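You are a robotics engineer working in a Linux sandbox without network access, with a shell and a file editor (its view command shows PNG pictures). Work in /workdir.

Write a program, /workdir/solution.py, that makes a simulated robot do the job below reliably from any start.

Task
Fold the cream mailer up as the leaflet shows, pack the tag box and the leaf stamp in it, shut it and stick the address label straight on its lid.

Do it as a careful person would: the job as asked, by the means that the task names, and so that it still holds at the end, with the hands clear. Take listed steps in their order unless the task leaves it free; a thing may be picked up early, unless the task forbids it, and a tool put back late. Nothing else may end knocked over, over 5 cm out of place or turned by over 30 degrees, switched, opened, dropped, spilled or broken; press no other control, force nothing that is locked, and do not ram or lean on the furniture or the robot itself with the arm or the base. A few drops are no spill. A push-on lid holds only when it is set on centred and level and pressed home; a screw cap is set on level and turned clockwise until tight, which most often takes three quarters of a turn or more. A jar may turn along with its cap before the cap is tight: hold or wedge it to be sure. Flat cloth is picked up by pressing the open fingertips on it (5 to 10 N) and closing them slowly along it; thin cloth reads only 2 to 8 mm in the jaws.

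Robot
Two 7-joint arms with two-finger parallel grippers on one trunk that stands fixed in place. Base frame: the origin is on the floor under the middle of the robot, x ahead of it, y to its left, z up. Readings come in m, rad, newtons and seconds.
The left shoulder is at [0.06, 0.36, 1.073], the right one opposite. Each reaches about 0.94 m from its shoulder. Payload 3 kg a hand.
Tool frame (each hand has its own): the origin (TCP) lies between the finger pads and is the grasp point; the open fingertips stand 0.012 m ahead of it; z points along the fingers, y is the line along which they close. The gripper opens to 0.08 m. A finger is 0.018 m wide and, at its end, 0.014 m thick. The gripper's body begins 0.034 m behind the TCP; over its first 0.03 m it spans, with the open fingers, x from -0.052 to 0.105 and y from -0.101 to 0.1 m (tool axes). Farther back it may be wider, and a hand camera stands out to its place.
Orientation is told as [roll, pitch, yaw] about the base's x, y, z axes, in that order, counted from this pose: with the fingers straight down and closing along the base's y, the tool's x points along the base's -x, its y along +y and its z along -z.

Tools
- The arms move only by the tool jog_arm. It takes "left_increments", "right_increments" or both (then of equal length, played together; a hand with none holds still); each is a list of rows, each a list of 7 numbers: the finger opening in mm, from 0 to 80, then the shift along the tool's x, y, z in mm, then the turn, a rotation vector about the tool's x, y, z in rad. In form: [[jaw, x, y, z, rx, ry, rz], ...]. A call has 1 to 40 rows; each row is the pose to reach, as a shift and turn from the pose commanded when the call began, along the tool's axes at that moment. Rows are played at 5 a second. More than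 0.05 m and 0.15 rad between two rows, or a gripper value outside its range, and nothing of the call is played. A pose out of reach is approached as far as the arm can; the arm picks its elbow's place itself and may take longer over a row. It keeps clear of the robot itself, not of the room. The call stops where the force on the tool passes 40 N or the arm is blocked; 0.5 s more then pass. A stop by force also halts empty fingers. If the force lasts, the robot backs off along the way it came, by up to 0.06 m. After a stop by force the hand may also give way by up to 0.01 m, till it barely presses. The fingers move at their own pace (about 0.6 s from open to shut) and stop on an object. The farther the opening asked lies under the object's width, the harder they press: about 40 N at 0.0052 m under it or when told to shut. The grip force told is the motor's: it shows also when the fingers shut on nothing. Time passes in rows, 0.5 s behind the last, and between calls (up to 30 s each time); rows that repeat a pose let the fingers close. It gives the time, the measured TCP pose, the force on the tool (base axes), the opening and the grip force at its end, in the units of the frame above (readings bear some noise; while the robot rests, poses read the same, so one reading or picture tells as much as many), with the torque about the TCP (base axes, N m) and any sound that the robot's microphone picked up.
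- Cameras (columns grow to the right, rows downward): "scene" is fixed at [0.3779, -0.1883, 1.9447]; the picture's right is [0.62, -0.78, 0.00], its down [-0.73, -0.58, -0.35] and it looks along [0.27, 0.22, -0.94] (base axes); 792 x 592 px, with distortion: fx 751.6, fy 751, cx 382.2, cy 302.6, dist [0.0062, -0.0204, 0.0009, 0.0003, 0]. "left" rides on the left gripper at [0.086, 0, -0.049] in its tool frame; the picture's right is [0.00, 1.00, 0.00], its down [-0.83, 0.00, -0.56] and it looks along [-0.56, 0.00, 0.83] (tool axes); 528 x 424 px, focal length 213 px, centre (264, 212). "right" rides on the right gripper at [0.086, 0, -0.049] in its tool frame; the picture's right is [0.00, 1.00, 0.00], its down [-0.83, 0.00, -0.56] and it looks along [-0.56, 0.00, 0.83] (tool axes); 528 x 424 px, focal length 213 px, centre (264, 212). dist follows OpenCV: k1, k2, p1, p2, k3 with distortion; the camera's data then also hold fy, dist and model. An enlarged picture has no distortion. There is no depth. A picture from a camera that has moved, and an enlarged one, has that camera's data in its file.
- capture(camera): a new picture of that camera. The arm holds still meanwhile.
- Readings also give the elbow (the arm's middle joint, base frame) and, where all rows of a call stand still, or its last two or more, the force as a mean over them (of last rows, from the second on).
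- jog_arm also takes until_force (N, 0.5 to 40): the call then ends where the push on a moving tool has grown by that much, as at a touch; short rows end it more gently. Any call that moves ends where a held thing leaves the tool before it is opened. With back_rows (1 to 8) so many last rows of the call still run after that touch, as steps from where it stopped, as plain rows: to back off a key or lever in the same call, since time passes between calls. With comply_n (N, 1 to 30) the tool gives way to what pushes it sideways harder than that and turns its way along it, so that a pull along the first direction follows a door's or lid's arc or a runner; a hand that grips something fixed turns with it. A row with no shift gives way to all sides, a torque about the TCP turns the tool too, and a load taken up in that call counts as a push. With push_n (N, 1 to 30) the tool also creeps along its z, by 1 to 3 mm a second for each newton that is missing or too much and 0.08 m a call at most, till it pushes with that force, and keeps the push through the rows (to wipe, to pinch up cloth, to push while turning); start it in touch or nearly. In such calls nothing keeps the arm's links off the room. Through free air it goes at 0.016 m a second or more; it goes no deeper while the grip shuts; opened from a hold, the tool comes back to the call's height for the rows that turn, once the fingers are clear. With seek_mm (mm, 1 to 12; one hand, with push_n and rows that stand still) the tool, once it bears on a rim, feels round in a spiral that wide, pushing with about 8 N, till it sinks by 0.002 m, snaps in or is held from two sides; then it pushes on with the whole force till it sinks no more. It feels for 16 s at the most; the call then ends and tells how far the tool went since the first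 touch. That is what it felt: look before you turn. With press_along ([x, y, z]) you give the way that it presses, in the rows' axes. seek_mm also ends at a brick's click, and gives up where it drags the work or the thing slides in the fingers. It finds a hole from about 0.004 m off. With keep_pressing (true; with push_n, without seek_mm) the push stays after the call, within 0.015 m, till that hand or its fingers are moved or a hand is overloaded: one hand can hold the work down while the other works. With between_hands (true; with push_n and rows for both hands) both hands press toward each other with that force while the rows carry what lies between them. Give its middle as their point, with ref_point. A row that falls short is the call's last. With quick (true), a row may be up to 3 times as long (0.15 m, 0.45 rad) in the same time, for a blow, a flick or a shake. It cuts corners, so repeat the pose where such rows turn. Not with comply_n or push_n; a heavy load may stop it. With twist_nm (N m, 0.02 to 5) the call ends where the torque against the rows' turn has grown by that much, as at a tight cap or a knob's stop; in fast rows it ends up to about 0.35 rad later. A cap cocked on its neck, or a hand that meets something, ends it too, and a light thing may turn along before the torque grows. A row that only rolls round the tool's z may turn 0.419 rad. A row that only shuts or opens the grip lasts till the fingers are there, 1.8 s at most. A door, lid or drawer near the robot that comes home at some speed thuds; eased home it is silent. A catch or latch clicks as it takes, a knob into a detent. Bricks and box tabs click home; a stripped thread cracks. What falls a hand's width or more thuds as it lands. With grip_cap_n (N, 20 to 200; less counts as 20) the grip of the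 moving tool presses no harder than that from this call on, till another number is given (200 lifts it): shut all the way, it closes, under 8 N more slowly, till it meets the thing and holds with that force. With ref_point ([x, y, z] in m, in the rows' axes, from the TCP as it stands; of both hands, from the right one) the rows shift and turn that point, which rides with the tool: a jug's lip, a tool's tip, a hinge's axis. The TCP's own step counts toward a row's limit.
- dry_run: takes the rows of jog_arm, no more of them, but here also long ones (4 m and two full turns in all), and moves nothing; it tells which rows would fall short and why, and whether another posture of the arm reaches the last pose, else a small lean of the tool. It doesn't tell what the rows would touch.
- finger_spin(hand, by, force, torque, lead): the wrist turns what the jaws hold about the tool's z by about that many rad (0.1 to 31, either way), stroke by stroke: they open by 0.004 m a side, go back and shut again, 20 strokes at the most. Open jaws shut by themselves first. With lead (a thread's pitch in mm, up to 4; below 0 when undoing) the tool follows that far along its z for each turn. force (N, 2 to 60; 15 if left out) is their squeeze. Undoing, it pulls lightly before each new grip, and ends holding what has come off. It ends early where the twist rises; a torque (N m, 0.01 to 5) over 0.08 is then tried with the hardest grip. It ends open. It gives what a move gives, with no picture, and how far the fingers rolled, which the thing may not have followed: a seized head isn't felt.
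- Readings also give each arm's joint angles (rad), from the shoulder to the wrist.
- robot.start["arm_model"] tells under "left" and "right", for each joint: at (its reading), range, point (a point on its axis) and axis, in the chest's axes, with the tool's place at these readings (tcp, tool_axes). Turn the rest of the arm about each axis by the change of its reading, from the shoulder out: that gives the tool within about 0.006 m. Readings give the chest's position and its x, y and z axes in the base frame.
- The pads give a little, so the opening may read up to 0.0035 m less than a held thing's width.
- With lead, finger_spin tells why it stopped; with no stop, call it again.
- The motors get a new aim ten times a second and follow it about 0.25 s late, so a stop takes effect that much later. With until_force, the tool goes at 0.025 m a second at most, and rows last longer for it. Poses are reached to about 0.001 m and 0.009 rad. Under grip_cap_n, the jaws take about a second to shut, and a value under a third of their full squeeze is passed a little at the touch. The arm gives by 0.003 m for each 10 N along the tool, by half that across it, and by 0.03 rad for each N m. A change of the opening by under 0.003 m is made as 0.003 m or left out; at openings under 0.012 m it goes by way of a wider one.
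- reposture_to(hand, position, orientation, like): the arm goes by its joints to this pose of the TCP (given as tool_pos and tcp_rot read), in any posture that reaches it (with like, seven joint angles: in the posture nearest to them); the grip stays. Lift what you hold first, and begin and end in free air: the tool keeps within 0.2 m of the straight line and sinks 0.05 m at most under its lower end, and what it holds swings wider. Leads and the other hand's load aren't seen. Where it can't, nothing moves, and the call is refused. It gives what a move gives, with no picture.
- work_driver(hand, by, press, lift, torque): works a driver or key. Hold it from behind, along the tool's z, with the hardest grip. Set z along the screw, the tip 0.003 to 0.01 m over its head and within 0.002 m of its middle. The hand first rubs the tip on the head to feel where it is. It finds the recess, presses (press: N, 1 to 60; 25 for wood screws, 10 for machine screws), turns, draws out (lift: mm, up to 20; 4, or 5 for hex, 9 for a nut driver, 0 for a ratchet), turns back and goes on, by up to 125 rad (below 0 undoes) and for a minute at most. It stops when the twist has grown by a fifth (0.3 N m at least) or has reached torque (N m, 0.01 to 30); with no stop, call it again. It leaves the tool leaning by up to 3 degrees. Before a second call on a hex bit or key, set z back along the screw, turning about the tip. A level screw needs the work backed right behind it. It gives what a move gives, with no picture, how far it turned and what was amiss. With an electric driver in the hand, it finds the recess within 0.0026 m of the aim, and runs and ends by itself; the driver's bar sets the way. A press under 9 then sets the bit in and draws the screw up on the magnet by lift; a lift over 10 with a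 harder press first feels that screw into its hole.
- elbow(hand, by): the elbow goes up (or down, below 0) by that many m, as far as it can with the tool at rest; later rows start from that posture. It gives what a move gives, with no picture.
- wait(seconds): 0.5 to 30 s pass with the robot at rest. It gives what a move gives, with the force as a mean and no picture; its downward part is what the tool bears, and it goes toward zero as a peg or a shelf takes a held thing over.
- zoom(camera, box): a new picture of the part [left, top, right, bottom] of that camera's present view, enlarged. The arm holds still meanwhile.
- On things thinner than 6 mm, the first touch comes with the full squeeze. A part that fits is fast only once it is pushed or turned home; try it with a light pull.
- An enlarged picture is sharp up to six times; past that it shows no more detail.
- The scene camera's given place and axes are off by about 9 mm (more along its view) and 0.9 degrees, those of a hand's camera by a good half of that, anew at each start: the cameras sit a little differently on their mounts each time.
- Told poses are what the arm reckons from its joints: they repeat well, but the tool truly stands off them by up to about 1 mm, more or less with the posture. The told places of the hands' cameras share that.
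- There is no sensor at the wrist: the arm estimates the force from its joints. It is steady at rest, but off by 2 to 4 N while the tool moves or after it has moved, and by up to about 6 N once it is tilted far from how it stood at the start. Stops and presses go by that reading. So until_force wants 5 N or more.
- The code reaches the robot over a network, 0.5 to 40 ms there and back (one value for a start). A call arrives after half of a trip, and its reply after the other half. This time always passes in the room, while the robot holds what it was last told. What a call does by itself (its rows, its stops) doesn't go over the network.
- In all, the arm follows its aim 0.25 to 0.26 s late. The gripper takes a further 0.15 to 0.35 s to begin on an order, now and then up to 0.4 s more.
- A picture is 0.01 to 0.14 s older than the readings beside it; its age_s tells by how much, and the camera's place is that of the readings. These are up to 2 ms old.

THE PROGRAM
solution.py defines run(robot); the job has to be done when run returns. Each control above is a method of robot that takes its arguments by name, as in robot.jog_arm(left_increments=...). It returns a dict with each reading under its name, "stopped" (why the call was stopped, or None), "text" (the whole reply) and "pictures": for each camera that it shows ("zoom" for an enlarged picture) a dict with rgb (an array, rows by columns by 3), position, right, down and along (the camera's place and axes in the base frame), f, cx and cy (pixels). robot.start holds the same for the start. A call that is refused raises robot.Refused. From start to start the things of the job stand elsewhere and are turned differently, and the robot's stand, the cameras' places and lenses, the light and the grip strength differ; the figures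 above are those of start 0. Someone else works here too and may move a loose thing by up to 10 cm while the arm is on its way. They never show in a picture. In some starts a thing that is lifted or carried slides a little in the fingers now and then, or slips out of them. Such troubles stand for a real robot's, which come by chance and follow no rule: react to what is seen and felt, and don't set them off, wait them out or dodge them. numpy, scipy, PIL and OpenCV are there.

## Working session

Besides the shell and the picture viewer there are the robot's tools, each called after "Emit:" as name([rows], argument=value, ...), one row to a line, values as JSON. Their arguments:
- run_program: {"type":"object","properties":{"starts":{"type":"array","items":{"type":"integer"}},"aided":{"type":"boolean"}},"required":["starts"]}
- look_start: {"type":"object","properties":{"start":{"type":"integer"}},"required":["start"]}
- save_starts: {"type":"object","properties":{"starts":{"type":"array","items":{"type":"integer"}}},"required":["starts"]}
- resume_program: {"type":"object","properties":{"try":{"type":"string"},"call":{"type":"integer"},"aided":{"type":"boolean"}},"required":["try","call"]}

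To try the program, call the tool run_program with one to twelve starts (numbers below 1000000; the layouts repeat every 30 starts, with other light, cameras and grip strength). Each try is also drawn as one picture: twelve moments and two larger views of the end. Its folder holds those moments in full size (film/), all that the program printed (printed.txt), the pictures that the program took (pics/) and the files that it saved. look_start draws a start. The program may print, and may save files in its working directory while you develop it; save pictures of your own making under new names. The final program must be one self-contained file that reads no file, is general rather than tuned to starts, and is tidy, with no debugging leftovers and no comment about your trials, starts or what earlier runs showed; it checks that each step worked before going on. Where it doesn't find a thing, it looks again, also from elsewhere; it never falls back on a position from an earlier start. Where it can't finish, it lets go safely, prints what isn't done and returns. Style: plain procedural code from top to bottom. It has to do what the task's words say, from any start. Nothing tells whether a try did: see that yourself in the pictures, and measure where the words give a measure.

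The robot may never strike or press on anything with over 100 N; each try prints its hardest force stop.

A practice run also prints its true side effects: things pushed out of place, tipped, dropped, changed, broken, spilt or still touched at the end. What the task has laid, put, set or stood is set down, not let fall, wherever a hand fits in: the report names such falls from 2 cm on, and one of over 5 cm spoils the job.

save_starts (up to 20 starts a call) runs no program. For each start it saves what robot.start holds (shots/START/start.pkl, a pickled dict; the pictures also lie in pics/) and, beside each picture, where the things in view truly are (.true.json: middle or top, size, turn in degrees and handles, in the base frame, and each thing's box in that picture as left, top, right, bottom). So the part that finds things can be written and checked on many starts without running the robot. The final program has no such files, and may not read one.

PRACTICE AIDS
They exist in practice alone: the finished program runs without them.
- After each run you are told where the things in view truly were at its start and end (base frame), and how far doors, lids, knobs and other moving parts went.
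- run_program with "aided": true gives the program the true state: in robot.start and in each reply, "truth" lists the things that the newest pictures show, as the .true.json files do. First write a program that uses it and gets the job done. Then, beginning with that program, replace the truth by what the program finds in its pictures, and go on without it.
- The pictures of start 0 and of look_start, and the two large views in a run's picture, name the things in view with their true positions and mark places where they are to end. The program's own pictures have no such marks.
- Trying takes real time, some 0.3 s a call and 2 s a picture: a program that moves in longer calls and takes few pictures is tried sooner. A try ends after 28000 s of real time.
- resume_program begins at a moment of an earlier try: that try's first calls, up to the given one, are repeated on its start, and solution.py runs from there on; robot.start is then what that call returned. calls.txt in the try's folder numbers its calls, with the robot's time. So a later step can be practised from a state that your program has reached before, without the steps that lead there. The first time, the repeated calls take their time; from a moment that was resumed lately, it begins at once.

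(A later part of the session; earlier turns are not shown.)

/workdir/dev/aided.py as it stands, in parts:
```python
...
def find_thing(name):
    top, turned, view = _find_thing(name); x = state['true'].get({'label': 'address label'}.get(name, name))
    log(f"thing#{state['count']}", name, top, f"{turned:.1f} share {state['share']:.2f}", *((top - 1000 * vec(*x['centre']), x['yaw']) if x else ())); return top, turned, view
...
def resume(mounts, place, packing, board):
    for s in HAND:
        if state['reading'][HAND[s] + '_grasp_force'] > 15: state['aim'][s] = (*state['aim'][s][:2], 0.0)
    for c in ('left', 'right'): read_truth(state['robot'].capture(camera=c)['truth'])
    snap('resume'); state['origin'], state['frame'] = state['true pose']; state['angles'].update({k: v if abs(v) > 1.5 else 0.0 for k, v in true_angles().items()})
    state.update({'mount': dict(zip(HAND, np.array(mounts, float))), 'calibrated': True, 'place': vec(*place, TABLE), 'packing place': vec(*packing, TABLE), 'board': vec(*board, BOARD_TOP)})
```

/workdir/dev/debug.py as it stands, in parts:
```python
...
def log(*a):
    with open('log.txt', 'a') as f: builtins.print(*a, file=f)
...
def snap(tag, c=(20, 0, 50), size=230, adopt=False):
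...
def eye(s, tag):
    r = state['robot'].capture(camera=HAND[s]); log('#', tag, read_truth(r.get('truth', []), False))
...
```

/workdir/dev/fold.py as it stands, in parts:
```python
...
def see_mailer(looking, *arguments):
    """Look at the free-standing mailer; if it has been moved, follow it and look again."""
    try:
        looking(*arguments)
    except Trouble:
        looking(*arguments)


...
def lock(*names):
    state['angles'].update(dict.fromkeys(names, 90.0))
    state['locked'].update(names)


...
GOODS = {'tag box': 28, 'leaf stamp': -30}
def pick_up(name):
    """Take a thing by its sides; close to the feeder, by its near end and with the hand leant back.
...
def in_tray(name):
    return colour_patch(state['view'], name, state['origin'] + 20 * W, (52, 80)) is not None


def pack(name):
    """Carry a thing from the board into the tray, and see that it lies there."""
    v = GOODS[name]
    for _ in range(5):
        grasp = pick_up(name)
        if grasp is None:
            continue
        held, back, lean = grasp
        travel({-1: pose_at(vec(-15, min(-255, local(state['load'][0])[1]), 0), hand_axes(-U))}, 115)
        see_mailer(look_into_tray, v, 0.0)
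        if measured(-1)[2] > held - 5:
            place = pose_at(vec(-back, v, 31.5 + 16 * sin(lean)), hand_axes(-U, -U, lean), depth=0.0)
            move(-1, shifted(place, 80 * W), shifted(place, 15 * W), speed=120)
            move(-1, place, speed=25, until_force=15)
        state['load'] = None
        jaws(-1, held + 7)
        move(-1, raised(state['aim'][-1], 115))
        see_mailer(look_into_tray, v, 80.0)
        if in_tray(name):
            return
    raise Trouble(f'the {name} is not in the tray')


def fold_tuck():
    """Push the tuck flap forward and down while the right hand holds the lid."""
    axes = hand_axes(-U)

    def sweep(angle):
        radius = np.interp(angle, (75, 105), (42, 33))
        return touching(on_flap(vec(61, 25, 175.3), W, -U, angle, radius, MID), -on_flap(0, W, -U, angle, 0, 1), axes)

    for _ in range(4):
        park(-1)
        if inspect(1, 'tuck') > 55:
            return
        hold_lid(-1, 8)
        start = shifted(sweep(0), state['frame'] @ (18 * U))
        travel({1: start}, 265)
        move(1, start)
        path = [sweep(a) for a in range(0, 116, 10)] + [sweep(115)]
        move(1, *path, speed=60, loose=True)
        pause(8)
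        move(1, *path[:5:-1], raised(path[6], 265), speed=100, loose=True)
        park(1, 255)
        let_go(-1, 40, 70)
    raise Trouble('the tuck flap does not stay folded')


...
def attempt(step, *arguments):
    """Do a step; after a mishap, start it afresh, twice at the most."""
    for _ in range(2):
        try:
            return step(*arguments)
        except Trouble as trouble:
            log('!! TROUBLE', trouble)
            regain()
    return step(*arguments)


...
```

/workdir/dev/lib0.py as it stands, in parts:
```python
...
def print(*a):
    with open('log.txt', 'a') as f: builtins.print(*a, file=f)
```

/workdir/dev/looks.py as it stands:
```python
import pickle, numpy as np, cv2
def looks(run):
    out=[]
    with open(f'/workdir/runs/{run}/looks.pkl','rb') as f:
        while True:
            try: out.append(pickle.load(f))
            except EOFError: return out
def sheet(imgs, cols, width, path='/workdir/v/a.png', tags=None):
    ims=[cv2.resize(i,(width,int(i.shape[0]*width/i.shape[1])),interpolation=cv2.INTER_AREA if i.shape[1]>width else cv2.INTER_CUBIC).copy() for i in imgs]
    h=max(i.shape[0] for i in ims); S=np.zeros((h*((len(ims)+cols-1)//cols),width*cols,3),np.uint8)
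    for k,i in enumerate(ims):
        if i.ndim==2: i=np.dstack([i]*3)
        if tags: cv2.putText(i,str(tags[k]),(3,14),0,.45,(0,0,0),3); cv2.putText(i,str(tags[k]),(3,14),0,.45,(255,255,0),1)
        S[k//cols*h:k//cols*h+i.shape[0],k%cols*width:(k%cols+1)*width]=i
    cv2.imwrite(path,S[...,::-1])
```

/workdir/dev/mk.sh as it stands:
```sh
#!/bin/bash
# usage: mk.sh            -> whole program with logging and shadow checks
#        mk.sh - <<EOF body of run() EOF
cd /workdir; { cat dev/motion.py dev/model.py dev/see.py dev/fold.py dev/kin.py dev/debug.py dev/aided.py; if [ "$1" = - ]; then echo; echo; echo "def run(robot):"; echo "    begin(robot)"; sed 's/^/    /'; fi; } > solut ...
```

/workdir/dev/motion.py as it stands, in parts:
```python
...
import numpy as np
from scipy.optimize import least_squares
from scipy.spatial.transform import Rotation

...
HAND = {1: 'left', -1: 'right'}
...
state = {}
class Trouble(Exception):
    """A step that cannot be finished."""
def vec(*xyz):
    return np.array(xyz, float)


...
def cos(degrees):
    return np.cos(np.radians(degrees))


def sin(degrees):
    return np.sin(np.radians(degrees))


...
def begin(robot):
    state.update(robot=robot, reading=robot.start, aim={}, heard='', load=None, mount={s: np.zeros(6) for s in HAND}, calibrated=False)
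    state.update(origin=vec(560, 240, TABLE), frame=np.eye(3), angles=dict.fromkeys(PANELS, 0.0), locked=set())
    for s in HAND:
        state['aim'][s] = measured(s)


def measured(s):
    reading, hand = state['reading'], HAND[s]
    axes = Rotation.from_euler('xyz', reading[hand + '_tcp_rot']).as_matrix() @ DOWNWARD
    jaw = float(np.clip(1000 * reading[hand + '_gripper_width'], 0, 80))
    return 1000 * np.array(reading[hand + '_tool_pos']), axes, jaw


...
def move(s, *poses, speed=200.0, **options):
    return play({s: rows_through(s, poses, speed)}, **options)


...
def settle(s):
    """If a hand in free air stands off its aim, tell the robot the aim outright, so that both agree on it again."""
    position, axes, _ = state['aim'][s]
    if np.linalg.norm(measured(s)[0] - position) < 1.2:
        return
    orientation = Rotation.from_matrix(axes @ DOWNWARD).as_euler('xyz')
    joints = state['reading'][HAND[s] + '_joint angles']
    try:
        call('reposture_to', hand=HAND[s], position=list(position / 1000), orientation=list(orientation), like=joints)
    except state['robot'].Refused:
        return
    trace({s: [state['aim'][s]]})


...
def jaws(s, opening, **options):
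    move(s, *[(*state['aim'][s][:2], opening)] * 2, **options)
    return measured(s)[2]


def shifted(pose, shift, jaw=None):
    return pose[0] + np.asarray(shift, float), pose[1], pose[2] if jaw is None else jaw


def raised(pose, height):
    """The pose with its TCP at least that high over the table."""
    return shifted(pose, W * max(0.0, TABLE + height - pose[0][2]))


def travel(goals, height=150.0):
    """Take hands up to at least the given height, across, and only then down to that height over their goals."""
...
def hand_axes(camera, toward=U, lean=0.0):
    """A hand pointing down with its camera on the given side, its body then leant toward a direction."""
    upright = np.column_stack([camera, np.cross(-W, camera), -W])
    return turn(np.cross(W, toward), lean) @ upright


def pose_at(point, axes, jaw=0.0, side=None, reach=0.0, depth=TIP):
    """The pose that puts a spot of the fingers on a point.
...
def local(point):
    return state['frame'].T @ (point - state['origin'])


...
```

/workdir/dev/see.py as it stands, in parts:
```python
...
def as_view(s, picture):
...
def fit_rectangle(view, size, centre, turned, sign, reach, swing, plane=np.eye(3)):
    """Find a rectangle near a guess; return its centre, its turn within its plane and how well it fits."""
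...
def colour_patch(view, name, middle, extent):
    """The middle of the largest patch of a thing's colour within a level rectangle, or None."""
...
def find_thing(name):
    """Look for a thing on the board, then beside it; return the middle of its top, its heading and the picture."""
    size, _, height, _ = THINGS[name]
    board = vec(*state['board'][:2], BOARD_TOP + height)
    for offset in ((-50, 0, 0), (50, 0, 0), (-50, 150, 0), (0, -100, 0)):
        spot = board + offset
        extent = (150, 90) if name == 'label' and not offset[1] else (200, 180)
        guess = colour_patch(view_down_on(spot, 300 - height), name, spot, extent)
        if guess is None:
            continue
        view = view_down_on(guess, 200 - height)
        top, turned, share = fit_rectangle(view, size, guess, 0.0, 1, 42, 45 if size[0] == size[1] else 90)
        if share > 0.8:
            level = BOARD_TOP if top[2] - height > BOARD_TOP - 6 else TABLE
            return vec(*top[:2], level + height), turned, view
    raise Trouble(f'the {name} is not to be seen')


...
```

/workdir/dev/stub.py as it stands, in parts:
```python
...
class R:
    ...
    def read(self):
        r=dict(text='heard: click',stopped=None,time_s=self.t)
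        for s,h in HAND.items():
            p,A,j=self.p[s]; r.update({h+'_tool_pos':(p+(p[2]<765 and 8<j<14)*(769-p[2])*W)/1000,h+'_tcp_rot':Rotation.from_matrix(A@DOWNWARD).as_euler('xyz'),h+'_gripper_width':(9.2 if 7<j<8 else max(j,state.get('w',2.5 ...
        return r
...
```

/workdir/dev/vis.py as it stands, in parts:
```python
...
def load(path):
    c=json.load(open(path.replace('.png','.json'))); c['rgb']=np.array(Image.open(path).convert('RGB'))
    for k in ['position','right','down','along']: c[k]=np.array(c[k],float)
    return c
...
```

```bash
cd /workdir; python3 - <<'E'
p='dev/fold.py'; t=open(p).read()
old=t[t.index('def pack(name):'):t.index('def fold_tuck')]
new='''def pack(name):
    """Carry a thing from the board into the tray, and see that it lies there."""
    v = GOODS[name]
    for _ in range(6):
        if name in state['carried']:
            see_mailer(look_into_tray, v, 80.0)
            if in_tray(name):
                return
        grasp = pick_up(name)
        if grasp is None:
            continue
        held, back, lean = grasp
        travel({-1: pose_at(vec(-15, min(-255, local(state['load'][0])[1]), 0), hand_axes(-U))}, 115)
        see_mailer(look_into_tray, v, 0.0)
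        if measured(-1)[2] > held - 5:
            place = pose_at(vec(-back, v, 31.5 + 16 * sin(lean)), hand_axes(-U, -U, lean), depth=0.0)
            move(-1, shifted(place, 80 * W), shifted(place, 15 * W), speed=120)
            move(-1, place, speed=25, until_force=15)
        state['load'] = None
        state['carried'].add(name)
        jaws(-1, held + 7)
        move(-1, raised(state['aim'][-1], 115))
    raise Trouble(f'the {name} is not in the tray')


'''
t=t.replace(old,new); open(p,'w').write(t)
p='dev/motion.py'; t=open(p).read()
t=t.replace("locked=set())","locked=set(), carried=set())"); open(p,'w').write(t)
E
dev/mk.sh - <<'E'
resume([[3.6, -0.3, -13.5, 0, -0.16, -0.07], [4.2, 3.5, 6.8, -0.25, 0.24, -0.6]], (526, 260), (526, 260), (702, -86))
lock('front', 'back', *[(p, s) for p in ('outer', 'top', 'inner', 'front ear', 'back ear') for s in HAND])
log('== tag'); pack('tag box'); snap('packed')
log('== move stamp')
top, turned, _ = find_thing('leaf stamp')
along = vec(cos(turned), sin(turned), 0)
g = top + 3 * W - 12.5 * along, hand_axes(-along, -along, 18), 71.0
move(-1, shifted(g, 60 * W)); move(-1, g, speed=40); jaws(-1, 0)
a2 = vec(cos(-2), sin(-2), 0)
h = vec(702.5, -95, top[2] + 4) - 12.5 * a2, hand_axes(-a2, -a2, 18), 0.0
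move(-1, shifted(g, 10 * W, 0.0), shifted(h, 10 * W - 50 * U), shifted(h, 3 * W), h, speed=40, loose=True)
jaws(-1, 70); move(-1, shifted(state['aim'][-1], 30 * W - 40 * U)); snap('moved', local(h[0]), 150); log(state['true']['leaf stamp'], state['true']['address label'])
log('== stamp'); pack('leaf stamp'); snap('packed')
eye(-1, ''); snap('end', local(h[0]), 400)
for n in ('tag box', 'leaf stamp', 'address label', 'label feeder'): log(n, local(1000 * vec(*state['true'][n]['centre'])), state['true'][n])
E
```

```text
(no output)
```

Emit:
resume_program(try="runs/063_start136", call=376, aided=true)

```text
start 136: the program crashed; ended at 690 s after 77 calls; force stops 1, the hardest at 40 N; side effects: none; picture: runs/064_start136/film.png
truly, at the start (base frame, m): cream mailer middle [0.574, 0.319, 0.741], turned -91.0 degrees; tag box middle [0.61, -0.032, 0.757], turned -2.0 degrees; cream mailer inside top [0.578, 0.319, 0.743], turned -91.0 degrees; leaf stamp middle [0.606, -0.132, 0.758], turned -88.0 degrees; address label middle [0.738, -0.087, 0.824], turned -92.0 degrees; cream mailer front wall middle [0.485, 0.321, 0.741], turned to 0.0 degrees (shut 90.0, open 0.0); cream mailer right front ear middle [0.484, 0.205, 0.741], turned to -0.0 degrees (shut 90.0, open 0.0); cream mailer left front ear middle [0.489, 0.437, 0.741], turned to -0.0 degrees (shut 90.0, open 0.0); cream mailer right outer wall middle [0.571, 0.196, 0.741], turned to -0.0 degrees (shut 90.0, open 0.0); cream mailer right wall top middle [0.57, 0.163, 0.741], turned to 0.0 degrees (shut 90.0, open 0.0); cream mailer left outer wall middle [0.576, 0.442, 0.741], turned to -0.0 degrees (shut 90.0, open 0.0); cream mailer back wall middle [0.662, 0.317,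 0.741], turned to -0.0 degrees (shut 90.0, open 0.0); cream mailer right inner wall middle [0.57, 0.131, 0.741], turned to 0.0 degrees (shut 90.0, open 0.0); cream mailer left wall top middle [0.577, 0.475, 0.741], turned to 0.0 degrees (shut 90.0, open 0.0); cream mailer right back ear middle [0.658, 0.201, 0.741], turned to 0.0 degrees (shut 90.0, open 0.0); label feeder middle [0.788, -0.089, 0.786], turned -92.0 degrees
truly, at the end (base frame, m): cream mailer middle [0.527, 0.259, 0.741], turned -90.0 degrees; tag box middle [0.528, 0.287, 0.751], turned 0.0 degrees; cream mailer inside top [0.531, 0.259, 0.743], turned -90.0 degrees; leaf stamp middle [0.703, -0.095, 0.758], turned -92.0 degrees; address label middle [0.738, -0.087, 0.824], turned -92.0 degrees; label feeder middle [0.788, -0.089, 0.786], turned -92.0 degrees; brown project board middle [0.702, -0.086, 0.744], turned -92.0 degrees; cream mailer left lid wing middle [0.587, 0.363, 0.859], turned to 0.2 degrees (shut 90.0, open 0.0); cream mailer left wall top middle [0.528, 0.35, 0.801], turned to 89.8 degrees (shut 90.0, open 0.0); cream mailer left front ear middle [0.495, 0.349, 0.77], turned to 89.5 degrees (shut 90.0, open 0.0); cream mailer left outer wall middle [0.528, 0.353, 0.771], turned to 89.5 degrees (shut 90.0, open 0.0); cream mailer left inner wall middle [0.528, 0.346, 0.772], turned to 89.5 degrees (shut 90.0, open 0.0); cream mailer tuck flap middle [0.587, 0.259, 0.941], turned to 0.0 degrees (shut 90.0, open 0.0); cream mailer right lid wing middle [0.587, 0.156, 0.859], turned to -0.3 degrees (shut 90.0, open 0.0); felt pad middle [0.627, 0.713, 0.764], turned -90.0 degrees; cream mailer lid middle [0.587, 0.259, 0.858], turned to 0.7 degrees (shut 90.0, open 0.0)
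truly, parts that move: cream mailer front wall turns from 90 (shut) to 0 (open) degrees: 0 at the start, -0.1 to 143.9 on the way, 89.9 at the end; cream mailer right front ear turns from 90 (shut) to 0 (open) degrees: -0 at the start, -21.3 to 153.8 on the way, 89.5 at the end; cream mailer left front ear turns from 90 (shut) to 0 (open) degrees: -0 at the start, -21.3 to 151.3 on the way, 89.5 at the end; cream mailer right outer wall turns from 90 (shut) to 0 (open) degrees: -0 at the start, -0.1 to 90.5 on the way, 89.5 at the end; cream mailer right wall top turns from 90 (shut) to 0 (open) degrees: 0 at the start, -2.3 to 89.6 on the way, 87.6 at the end; cream mailer left outer wall turns from 90 (shut) to 0 (open) degrees: -0 at the start, -0.1 to 90.5 on the way, 89.5 at the end; cream mailer back wall turns from 90 (shut) to 0 (open) degrees: -0 at the start, -0 to 89.4 on the way, 89.4 at the end; cream mailer right inner wall turns from 90 (shut) to 0 (open) degrees: 0 at the start, 0 to 129 on the way, 91.7 at the end
Traceback (most recent call last):
  File "solution.py", line 1556, in run
    log('== stamp'); pack('leaf stamp'); snap('packed')
                     ~~~~^^^^^^^^^^^^^^
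  File "solution.py", line 1115, in pack
    grasp = pick_up(name)
  File "solution.py", line 1084, in pick_up
    top, turned, _ = find_thing(name)
                     ~~~~~~~~~~^^^^^^
  File "solution.py", line 1520, in find_thing
    top, turned, view = _find_thing(name); x = state['true'].get({'label': 'address label'}.get(name, name))
                        ~~~~~~~~~~~^^^^^^
  File "solution.py", line 613, in find_thing
    raise Trouble(f'the {name} is not to be seen')
<run_path>.Trouble: the leaf stamp is not to be seen
```

```bash
cd /workdir; cut -c1-240 runs/064_start136/log.txt; python3 - <<'E'
import pickle
f=open('runs/064_start136/looks.pkl','rb'); L=[]
while True:
    try: L.append(pickle.load(f))
    except EOFError: break
from PIL import Image
import numpy as np
print(len(L),[ (l['kind'],l['names']) for l in L])
P=[l['picture']['rgb'] for l in L[-8:]]
while len(P)<8: P.append(P[0]*0)
Image.fromarray(np.vstack([np.hstack(P[:4]),np.hstack(P[4:])])).save('v/a.png')
E
```

```text
# resume d[-33.  19.] dyaw 0.0 z0 tilt 0 Lfe=90 Li=90 Lo=90 Lt=90
== tag
  t610 R[ 188 -345  254] j79.8
  t610 R[ 188 -345  249] j79.8
  t612 R[ 202 -300  254] e[ 0.4  0.  -1.4] j79.8
  t613 R[ 202 -300  255] j79.8
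  t614 R[ 202 -300  148] j79.8
thing#1 tag box [683.2 -40.2 766. ] -2.4 share 1.00 [-0.8  0.8  9. ] -2.0
  t619 R[ 125 -298   80] j73.8
  t621 R[ 125 -298   28] j73.8
  t623 R[ 125 -298   29] j46.5
  t625 R[  95 -297   60] j46.5
  t626 R[ -15 -298  115] j46.5
  t629 R[-15  28 162] j46.5
look#2 r share 0.88  err[-0.1  0.2 -0.4] 
  t632 R[-31  28  51] j46.5
  t633 R[-31  28  36] j46.5
  t634 R[-31  28  36] j53.4
  t635 R[-32  28 114] j53.4
  t637 R[-14  28 162] j80.0
look#3 r share 0.91  err[-0.2  0.8 -0.3] 
# packed d[ 0.2 -0.8] dyaw 0.3 z0 tilt 0 B=89 F=90 Lfe=90 Li=90 Lo=90 Lt=90 Rt=88
== move stamp
  t641 R[ 191 -345  254] j80.0
  t642 R[ 190 -344  249] j80.0
  t643 R[ 158 -391  254] j80.0
  t644 R[ 159 -391  149] j80.0
thing#5 leaf stamp [ 605.1 -131.3  767. ] 1.7 share 1.00 [-0.9  0.7  9. ] -88.0
  t648 R[  69 -391   90] j71.1
  t650 R[  69 -391   30] j71.1
  t652 R[  68 -392   30] j44.1
  t656 R[ 165 -353   30] j44.1
  t657 R[ 165 -353   30] j70.2
  t658 R[ 126 -354   60] e[ 0.2 -0.4 -1.3] j70.2
# moved d[ 0.2 -0.8] dyaw 0.0 z0 tilt 0 Li=90 Lo=90 Lt=90 Ri=92 Ro=90 Rt=88
{'name': 'leaf stamp', 'centre': [0.703, -0.095, 0.758], 'size': [0.045, 0.045, 0.018], 'yaw': -92.0, 'tilt': 0, 'foot_top_z': [0.749, 0.767]} {'name': 'address label', 'centre': [0.738, -0.087, 0.824], 'size': [0.084, 0.066, 0.0], 'yaw': -
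== stamp
  t661 R[ 190 -345  254] j80.0
  t662 R[ 191 -345  248] j80.0
  t663 R[ 222 -353  254] j80.0
  t665 R[ 221 -353  149] j80.0
  t669 R[ 251 -344  255] j80.0
  t670 R[ 250 -344  248] j80.0
  t671 R[ 219 -352  255] j80.0
  t672 R[ 219 -353  148] j80.0
  t676 R[ 190 -206  254] e[  0.2 -11.6  -1.1] j80.0 right hand out of reach, approached as far as the arm can: row 8 (row 8: the arm is stretched; short by 0.012 m and 0.0 rad)
  t677 R[ 189 -203  255] e[-0.6 -8.6 -0.2] j80.0 right hand out of reach, approached as far as the arm can: row 1 (row 1: the arm is stretched; short by 0.009 m and 0.0 rad)
  t678 R[ 188 -202  253] e[-1.6 -7.8  3.7] j80.0 right hand out of reach, approached as far as the arm can: row 1 (row 1: the arm is stretched; short by 0.008 m and 0.0 rad)
  t680 R[ 221 -353  255] j80.0
  t681 R[ 222 -352  149] j80.0
  t685 R[ 221 -445  254] j80.0
  t686 R[ 221 -444  248] e[-0.2  0.1 -1.3] j80.0
  t688 R[ 220 -353  255] j80.0
  t690 R[ 220 -353  148] j80.0
14 [('view_down_on', ('tag box',)), ('view_down_on', ('tag box',)), ('look', ()), ('look', ()), ('view_down_on', ('leaf stamp',)), ('view_down_on', ('leaf stamp',)), ('view_down_on', ('leaf stamp',)), ('view_down_on', ('leaf stamp',)), ('view_down_on', ('leaf stamp',)), ('view_down_on', ('leaf stamp',)), ('view_down_on', ('leaf stamp',)), ('view_down_on', ('leaf stamp',)), ('view_down_on', ('leaf stamp',)), ('view_down_on', ('leaf stamp',))]
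```

View /workdir/v/a.png

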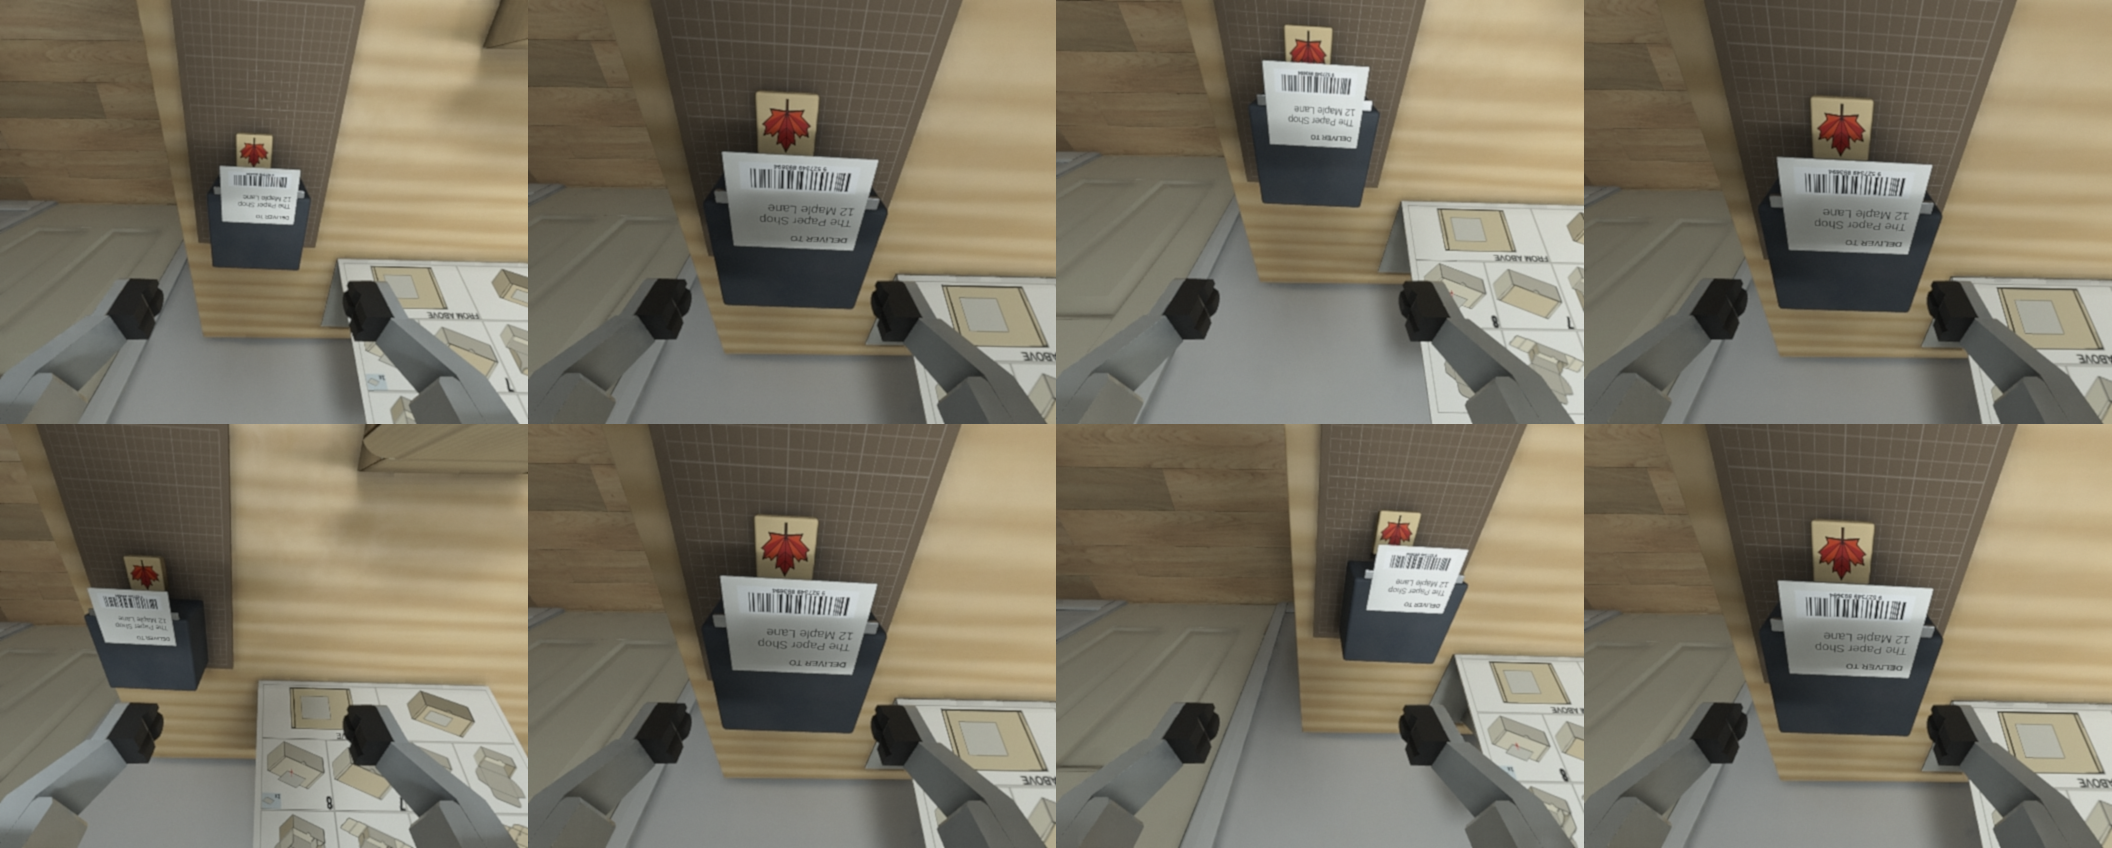

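```bash
cd /workdir; cat dev/tv.py; python3 - <<'E'
import pickle,sys
exec(open('dev/motion.py').read()+open('dev/model.py').read()+open('dev/see.py').read())
f=open('runs/064_start136/looks.pkl','rb'); L=[]
while True:
    try: L.append(pickle.load(f))
    except EOFError: break
state.update(load=None,mount=L[-1]['belief']['mount'])
for a,b in ((6,7),(8,9),(10,11),(12,13)):
    g=colour_patch(as_view(-1,L[a]['picture']),'leaf stamp',vec(652,-86,767),(200,180))
    print(g, fit_rectangle(as_view(-1,L[b]['picture']),(45,45),g,0.0,1,42,45))
E
```

```text
import sys, time; sys.path.insert(0,'/workdir/dev')
from looks import *
for f in ('motion','model','model_dev','see'): exec(open(f'/workdir/dev/{f}.py').read())
np.set_printoptions(precision=1, suppress=True, linewidth=200)
state['mount']={s:np.zeros(6) for s in HAND}; state['locked']=set(); state['load']=None
def truth(l): state.update(origin=l['origin'].copy(), frame=l['frame'].copy(), angles={k:(v if abs(v)>1.5 else 0) for k,v in l['angles'].items()})
def err(l):
    d=l['frame'].T@(state['origin']-l['origin']); R=l['frame'].T@state['frame']; return vec(d[0],d[1],np.degrees(np.arctan2(R[1,0],R[0,0])))
def overlay(l,view,k=2,sights=None):
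    im=cv2.resize(l['picture']['rgb'],None,fx=k,fy=k,interpolation=cv2.INTER_CUBIC)
    P,T,S=sights or mailer_sight(view,state['origin'],state['frame'],state['angles'])[1]
    px=project(view,P)
    for p,s in zip(px,S):
        if np.abs(p).max()<2000: cv2.circle(im,tuple(np.round(((p+.5)*k-.5)*8).astype(int).tolist()),8,(255,0,0) if s else (0,0,255),-1,cv2.LINE_AA,3)
    return im[:290*k]
[703.25 -94.25 767.  ] (array([702.00324142, -94.33536463, 765.95763871]), np.float64(-1.999709249912027), np.float64(0.7166666666666667))
[698.75 -94.25 767.  ] (array([701.82874498, -94.13089435, 766.08351723]), np.float64(-2.080105316524648), np.float64(0.725))
[703.25 -94.25 767.  ] (array([701.93920479, -94.48088763, 765.85738222]), np.float64(-2.136055044129974), np.float64(0.7166666666666667))
[701.75 -95.   767.  ] (array([701.95594699, -94.64729078, 765.83202919]), np.float64(-2.011521171945543), np.float64(0.7333333333333333))
```

```bash
cd /workdir; sed -i 's/        if share > 0.8:\n            level/XX/' dev/see.py; python3 - <<'E'
p='/workdir/dev/see.py'; t=open(p).read()
assert t.count("        if share > 0.8:\n")==1
t=t.replace("        if share > 0.8:\n","        if share > 0.66:\n"); open(p,'w').write(t)
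E
dev/mk.sh - <<'E'
resume([[3.6, -0.3, -13.5, 0, -0.16, -0.07], [4.2, 3.5, 6.8, -0.25, 0.24, -0.6]], (526, 260), (526, 260), (702, -86))
lock('front', 'back', *[(p, s) for p in ('outer', 'top', 'inner', 'front ear', 'back ear') for s in HAND])
log('== tag'); pack('tag box'); snap('packed')
log('== move stamp')
top, turned, _ = find_thing('leaf stamp')
along = vec(cos(turned), sin(turned), 0)
g = top + 3 * W - 12.5 * along, hand_axes(-along, -along, 18), 71.0
move(-1, shifted(g, 60 * W)); move(-1, g, speed=40); jaws(-1, 0)
a2 = vec(cos(-2), sin(-2), 0)
h = vec(702.5, -95, top[2] + 4) - 12.5 * a2, hand_axes(-a2, -a2, 18), 0.0
move(-1, shifted(g, 10 * W, 0.0), shifted(h, 10 * W - 50 * U), shifted(h, 3 * W), h, speed=40, loose=True)
jaws(-1, 70); move(-1, shifted(state['aim'][-1], 30 * W - 40 * U)); snap('moved', local(h[0]), 150); log(state['true']['leaf stamp'], state['true']['address label'])
log('== stamp'); pack('leaf stamp'); snap('packed')
eye(-1, ''); snap('end', local(h[0]), 400)
for n in ('tag box', 'leaf stamp', 'address label', 'label feeder'): log(n, local(1000 * vec(*state['true'][n]['centre'])), state['true'][n])
E
```

```text
(no output)
```

Emit:
resume_program(try="runs/063_start136", call=376, aided=true)

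```text
start 136: the program ran to its end; ended at 687 s after 70 calls; force stops 0; side effects: none; picture: runs/065_start136/film.png
truly, at the start (base frame, m): cream mailer middle [0.574, 0.319, 0.741], turned -91.0 degrees; tag box middle [0.61, -0.032, 0.757], turned -2.0 degrees; cream mailer inside top [0.578, 0.319, 0.743], turned -91.0 degrees; leaf stamp middle [0.606, -0.132, 0.758], turned -88.0 degrees; address label middle [0.738, -0.087, 0.824], turned -92.0 degrees; cream mailer front wall middle [0.485, 0.321, 0.741], turned to 0.0 degrees (shut 90.0, open 0.0); cream mailer right front ear middle [0.484, 0.205, 0.741], turned to -0.0 degrees (shut 90.0, open 0.0); cream mailer left front ear middle [0.489, 0.437, 0.741], turned to -0.0 degrees (shut 90.0, open 0.0); cream mailer right outer wall middle [0.571, 0.196, 0.741], turned to -0.0 degrees (shut 90.0, open 0.0); cream mailer right wall top middle [0.57, 0.163, 0.741], turned to 0.0 degrees (shut 90.0, open 0.0); cream mailer left outer wall middle [0.576, 0.442, 0.741], turned to -0.0 degrees (shut 90.0, open 0.0); cream mailer back wall middle [0.662, 0.317, 0.741], turned to -0.0 degrees (shut 90.0, open 0.0); cream mailer right inner wall middle [0.57, 0.131, 0.741], turned to 0.0 degrees (shut 90.0, open 0.0); cream mailer left wall top middle [0.577, 0.475, 0.741], turned to 0.0 degrees (shut 90.0, open 0.0); cream mailer right back ear middle [0.658, 0.201, 0.741], turned to 0.0 degrees (shut 90.0, open 0.0); label feeder middle [0.788, -0.089, 0.786], turned -92.0 degrees
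truly, at the end (base frame, m): cream mailer middle [0.528, 0.259, 0.741], turned -90.0 degrees; tag box middle [0.529, 0.287, 0.751], turned -1.0 degrees; cream mailer inside top [0.532, 0.259, 0.743], turned -90.0 degrees; leaf stamp middle [0.529, 0.23, 0.752], turned -89.0 degrees; address label middle [0.738, -0.087, 0.824], turned -92.0 degrees; cream mailer tuck flap middle [0.588, 0.26, 0.941], turned to 0.0 degrees (shut 90.0, open 0.0); cream mailer lid middle [0.588, 0.26, 0.858], turned to 0.6 degrees (shut 90.0, open 0.0); cream mailer right lid wing middle [0.588, 0.156, 0.859], turned to -0.3 degrees (shut 90.0, open 0.0); cream mailer right wall top middle [0.528, 0.169, 0.801], turned to 87.6 degrees (shut 90.0, open 0.0); cream mailer front wall middle [0.469, 0.259, 0.771], turned to 89.9 degrees (shut 90.0, open 0.0); cream mailer right inner wall middle [0.528, 0.173, 0.772], turned to 91.7 degrees (shut 90.0, open 0.0); cream mailer right outer wall middle [0.528, 0.166, 0.771], turned to 89.5 degrees (shut 90.0, open 0.0); cream mailer right front ear middle [0.496, 0.169, 0.77], turned to 89.5 degrees (shut 90.0, open 0.0); cream mailer back wall middle [0.588, 0.26, 0.771], turned to 89.4 degrees (shut 90.0, open 0.0); cream mailer left wall top middle [0.528, 0.35, 0.801], turned to 89.8 degrees (shut 90.0, open 0.0); cream mailer left lid wing middle [0.588, 0.363, 0.859], turned to 0.2 degrees (shut 90.0, open 0.0)
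truly, parts that move: cream mailer front wall turns from 90 (shut) to 0 (open) degrees: 0 at the start, 0 to 89.9 on the way, 89.9 at the end; cream mailer right front ear turns from 90 (shut) to 0 (open) degrees: -0 at the start, -0 to 89.5 on the way, 89.5 at the end; cream mailer left front ear turns from 90 (shut) to 0 (open) degrees: -0 at the start, -0 to 89.5 on the way, 89.5 at the end; cream mailer right outer wall turns from 90 (shut) to 0 (open) degrees: -0 at the start, -0 to 89.5 on the way, 89.5 at the end; cream mailer right wall top turns from 90 (shut) to 0 (open) degrees: 0 at the start, 0 to 87.6 on the way, 87.6 at the end; cream mailer left outer wall turns from 90 (shut) to 0 (open) degrees: -0 at the start, -0 to 89.5 on the way, 89.5 at the end; cream mailer back wall turns from 90 (shut) to 0 (open) degrees: -0 at the start, -0 to 89.4 on the way, 89.4 at the end; cream mailer right inner wall turns from 90 (shut) to 0 (open) degrees: 0 at the start, 0 to 91.7 on the way, 91.7 at the end
```

```bash
cd /workdir; sed -n '/== stamp/,$p' runs/065_start136/log.txt | cut -c1-260
```

```text
== stamp
  t661 R[ 189 -345  254] j80.0
  t662 R[ 189 -345  249] j80.0
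  t663 R[ 220 -355  255] j80.0
  t664 R[ 220 -355  148] j80.0
thing#7 leaf stamp [702.3 -94.8 767. ] -2.2 share 0.72 [-0.7  0.2  9. ] -92.0
  t667 R[ 163 -354   80] j71.1
  t670 R[ 164 -354   30] j71.1
  t672 R[ 164 -354   30] j44.1
  t673 R[ 133 -353   61] j44.1
  t675 R[ -15 -354  115] j44.1
  t678 R[-15 -30 162] j44.1
look#8 r share 0.84  err[-0.1  1.4  0.5] 
  t681 R[-12 -30  51] j44.1
  t683 R[-12 -31  36] j44.1
  t684 R[-12 -31  36] j51.3
  t685 R[-12 -30 114] j51.3
  t686 R[-15 -31 161] j80.0
look#9 r share 0.89  err[-0.5  1.2  0.5] 
# packed d[ 0.5 -1.2] dyaw -0.5 z0 tilt 0 B=89 F=90 Lt=90 Rfe=90 Ri=92 Ro=90 Rt=88
#  d[ 0.5 -1.2] dyaw -0.5 z0 tilt 0 B=89 F=90 Lt=90 Rfe=90 Ri=92 Ro=90 Rt=88
# end d[ 0.5 -1.2] dyaw -0.5 z0 tilt 0 B=89 F=90 Lt=90 Rfe=90 Ri=92 Ro=90 Rt=88
tag box [ 1.7 26.8 11. ] {'name': 'tag box', 'centre': [0.529, 0.287, 0.751], 'size': [0.09, 0.048, 0.017], 'yaw': -1.0, 'tilt': 0, 'foot_top_z': [0.743, 0.76]}
leaf stamp [  1.2 -30.2  12. ] {'name': 'leaf stamp', 'centre': [0.529, 0.23, 0.752], 'size': [0.045, 0.045, 0.018], 'yaw': -89.0, 'tilt': 0, 'foot_top_z': [0.743, 0.761]}
address label [ 207.7 -348.9   84. ] {'name': 'address label', 'centre': [0.738, -0.087, 0.824], 'size': [0.084, 0.066, 0.0], 'yaw': -92.0, 'tilt': 0, 'foot_top_z': [0.824, 0.825]}
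label feeder [ 257.6 -351.3   46. ] {'name': 'label feeder', 'centre': [0.788, -0.089, 0.786], 'size': [0.12, 0.118, 0.075], 'yaw': -92.0, 'tilt': 0, 'foot_top_z': [0.749, 0.824]}
```

```bash
cd /workdir
python3 - <<'E'
p='dev/fold.py'; t=open(p).read()
t=t.replace("""            log('!! TROUBLE', trouble)
""","""            log('!! TROUBLE', trouble)
            print(f'Starting a step afresh: {trouble}.')
""")
open(p,'w').write(t)
p='dev/motion.py'; t=open(p).read()
t=t.replace("from scipy.optimize import least_squares\n","")
open(p,'w').write(t)
E
cat > dev/final.py <<'E'
import re
head = '''"""Fold a mailer, pack the tag box and the leaf stamp in it, shut it and stick the address label on its lid.

The hand cameras fit a model of the mailer's panels to their pictures, which gives its place and the angle of
each flap. One hand holds the work while the other folds. Card springs back, so a flap is folded well past
its angle, held there, and looked at again before the next step.
"""
'''
t = ''.join(open(f'/workdir/dev/{f}.py').read() for f in ('motion', 'model', 'see', 'fold'))
t = re.sub(r'(?m)^ *(log|trace)\(.*\n', '', t)
t = t.replace("""    except state['robot'].Refused:
        return
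""", """    except state['robot'].Refused:
        pass
""")
open('/workdir/solution.py', 'w').write(head + t)
E
python3 dev/final.py; python3 -m py_compile solution.py; wc solution.py; python3 -m pyflakes solution.py 2>&1 | head; python3 - <<'E'
import ast,collections
src=open('/workdir/solution.py').read(); tree=ast.parse(src)
names=collections.Counter(n.id for n in ast.walk(tree) if isinstance(n,ast.Name) and isinstance(n.ctx,ast.Load))
for n in tree.body:
    if isinstance(n,ast.FunctionDef):
        if not names[n.name]: print('unused function',n.name)
        st={x.id for x in ast.walk(n) if isinstance(x,ast.Name) and isinstance(x.ctx,ast.Store)}|{a.arg for x in ast.walk(n) if isinstance(x,ast.arguments) for a in x.args}
        ld={x.id for x in ast.walk(n) if isinstance(x,ast.Name) and isinstance(x.ctx,ast.Load)}
        if st-ld-{'_'}: print(n.name,'unused',st-ld-{'_'})
        if not ast.get_docstring(n) and n.end_lineno-n.lineno>6: print('  no doc',n.name)
    if isinstance(n,ast.Assign):
        for x in ast.walk(n.targets[0]):
            if isinstance(x,ast.Name) and not names[x.id]: print('unused global',x.id)
print(sorted((len(l) for l in src.splitlines()))[-30:])
E
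sed -n '/^def raise_back_wall/,/^def seat_tabs/p' solution.py; cat dev/stub.py | head -60
```

```text
 1344  7960 59529 solution.py
python3.13: No module named pyflakes
  no doc mailer_panels
  no doc as_view
  no doc close_right_side
check_box unused {'centre'}
unused function run
  no doc run
[123, 123, 124, 124, 124, 125, 125, 126, 126, 127, 127, 128, 128, 130, 132, 134, 135, 135, 136, 138, 138, 140, 140, 141, 142, 146, 151, 152, 162, 164]
def raise_back_wall():
    """Turn the back wall up by its left ear in two goes; the right hand then holds it by the lid."""
    def held(angle, lean, jaw):
        return pose_at(on_flap(vec(59, 90, MID), U, W, angle, 33, -41), hand_axes(-U, U, lean), jaw, depth=0.0)

    travel({1: pose_at(vec(-20, 150, 0), hand_axes(V), 70)}, 200)
    hold_front_wall(-1)
    rest = max(0.0, look(1, 'back', high=90))
    travel({1: pose_at(vec(120, 90, 0), hand_axes(-U, U, 20), 34)}, 130)
    most = np.interp(state['origin'][0], (470, 580), (50, 43))
    for start, end, lean in ((rest, 58, most), (max(rest, 20), 89, most + 3)):
        jaws(1, 34)
        take_hold(1, held(start, lean, 34), 0, 'back ear')
        move(1, *[held(angle, lean + start - angle, 0) for angle in np.linspace(start, end, 13)], speed=60)
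        pause(3)
    state['angles'].update(back=85, lid=5)
    let_go(-1)
    hold_lid(-1, 11)
    let_go(1, 34, 60)
    move(-1, shifted(state['aim'][-1], -2.5 * state['frame'][:, 0]), speed=15)


def seat_tabs(s):

import sys, os
for f in ('motion','model','see','fold'): exec(open(f'/workdir/dev/{f}.py').read())
log=print
def trace(b): pass
class R:
    class Refused(Exception): pass
    def __init__(self):
        self.p={1:(vec(535,257,1010),DOWNWARD,80.),-1:(vec(370,-640,1020),DOWNWARD,80.)}; self.t=0; self.start=self.read()
    def read(self):
        r=dict(text='heard: click',stopped=None,time_s=self.t)
        for s,h in HAND.items():
            p,A,j=self.p[s]; r.update({h+'_tool_pos':(p+(p[2]<765 and 8<j<14)*(769-p[2])*W)/1000,h+'_tcp_rot':Rotation.from_matrix(A@DOWNWARD).as_euler('xyz'),h+'_gripper_width':(9.2 if 7<j<8 else max(j,state.get('w',2.5)))/1000,h+'_ft_force':[0,0,0],h+'_joint angles':[0]*7,h+'_grasp_force':0,h+'_elbow':[.1,s*.36,1.4]})
        return r
    def jog_arm(self,**k):
        n=0
        for s,h in HAND.items():
            rows=k.get(h+'_increments')
            if rows:
                a=np.array(rows); n=len(a); assert n<=40 and (a[:,0]>=0).all() and (a[:,0]<=80).all(),a[:,0]
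                assert np.linalg.norm(np.diff(np.vstack([np.zeros(3),a[:,1:4]]),axis=0),axis=1).max()<50
                p,A,j=self.p[s]; self.p[s]=p+A@a[-1,1:4],A@Rotation.from_rotvec(a[-1,4:]).as_matrix(),a[-1,0]
        self.t+=.5+.2*n; return self.read()
    def wait(self,seconds): self.t+=seconds; return self.read()
    def elbow(self,**k): return self.read()
    def reposture_to(self,**k): return self.read()
sys.path.insert(0,'/workdir/dev'); from looks import looks
PIC=looks('053_start2')[39]['picture']
def take_view(s): return as_view(s,PIC)
seen={}
def look(s,*names,low=0,high=115):
    names=names[:1]
    state['view']=take_view(s)
    for n in names:
        k=seen[n]=seen.get(n,0)+1; seq={'back ear':[0,43,92],'inner':[0,42],'front':[0,21,87],'front ear':[0,90],'back':[0],'tuck':[0,70],'wing':[0,93],'lid':[0,91,91]}[n if isinstance(n,str) else n[0]]
        state['angles'][n]=seq[min(k,len(seq))-1]
    return state['angles'][names[0]] if names else None
def find_mailer(*a):
    if 'place' in state: state['n']=state.get('n',0)+1; state.update(origin=state['place']+(state['n']<2)*vec(30,20,0),frame=np.eye(3))
    return True
def refine_mailer(*a,**k): return 1
def fit_rectangle(view,size,centre,turned,*a): return centre,turned,1.
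def colour_patch(view,name,middle,extent): state['w']={'tag box':48,'leaf stamp':45}.get(name,2.5) if extent[0]>100 else 2.5; return None if name=='leaf stamp' and 'lid' in seen else middle
def find_table_edge(v): return 400
r=R(); _a=attempt
def attempt(*a): _a(*a); print('   t',round(r.t))
run(r); regain(); print('ok')
```

```bash
cd /workdir; awk 'length>130 {print FILENAME":"FNR": "$0}' dev/motion.py dev/model.py dev/see.py dev/fold.py
```

```text
dev/motion.py:46:     state.update(robot=robot, reading=robot.start, aim={}, heard='', load=None, mount={s: np.zeros(6) for s in HAND}, calibrated=False)
dev/motion.py:222:     corner = vec(5, FINGER + jaw / 2, 0) * np.tanh(n / 0.1) + vec(0, 0, TIP - 4) + 4 * vec(n[0], 0, n[2]) / max(np.hypot(n[0], n[2]), 0.2)
dev/model.py:26:         panels['inner', s] = ('top', s), (0, s * 159), s * V, [(-56.2, s * 159), (-53.5, s * 217), (53.5, s * 217), (56.2, s * 159)]
dev/model.py:93:     return np.einsum('nij,nj->ni', spins[owner], flat) + shifts[owner], np.einsum('nij,nj->ni', spins[owner], side * tangents), 1.0 * brighter
dev/see.py:14:     view = dict(hand=s, told=(1000 * np.array(picture['position']), axes), f=picture['f'], centre=vec(picture['cx'], picture['cy']), colour=colour, slopes=slopes)
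dev/see.py:74:         scores = sum(support(view, (points - pivot) @ spin.T + pivot + shifts, tangents @ spin.T, signs, blur).sum(1) for view, (points, tangents, signs) in sights)
dev/see.py:95:             slopes.append(np.array([((project(other[k][0], other[k][1][0]) - pixels) * normals).sum(1) / 0.02 for other in nudged]).T[seen])
dev/see.py:142:     """Fit the mailer's place and bent creases to one hand's views, with `calibrate` its camera's mount too; return how well it fits."""
dev/fold.py:108:     state['place'] = vec(min(state['origin'][0], x), np.clip(board_side + 315, 135, max(np.interp(x, (535, 580), (250, 225)), board_side + 267)), TABLE)
dev/fold.py:109:     state['packing place'] = vec(x, np.clip(board_side + 240, 135, max(np.interp(x, (535, 580), (265, 180)), board_side + 200)), TABLE)
dev/fold.py:217:     move(s, *[corner(on_flap(start, out, W, angle, length - squeeze, 0.8)) for angle in (0, 3, *np.linspace(10, top, top // 8))], loose=True)
dev/fold.py:219:     move(s, *[corner(on_flap(hinge, out, W, angle, length + gap)) for angle, gap in ((top - 4, 12), (top - 25, 35))], speed=100, loose=True)
dev/fold.py:277:         tip = on_flap(hinge, out, W, a, 59 - np.interp(a, (20, 50), (4, 1)), MID) + gap * out + 9 * axes(a)[:, 0] + 13 * axes(a)[:, 2]
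dev/fold.py:281:         return touching(on_flap(hinge, out, W, a, np.interp(a, (85, 125, 150), (48, 52, 47)), MID), -on_flap(0, out, W, a, 0, 1), axes(a))
dev/fold.py:421:         move(s, *[over(a, 38, min(70, 38 * sin(a) + 3 * abs(cos(a)) + 6 + 0.4 * (135 - a)), 0) for a in np.linspace(90, 135, 7)], speed=60, loose=True)
dev/fold.py:593:         squeeze = ((lid, tuck, 12), (lid + 3, tuck + 3, 9), (tilt - 5, tuck + 8, 6), (tilt, 87, 3), (tilt, 95, 2), (tilt, 103, 1), (tilt, 112, 0))
```

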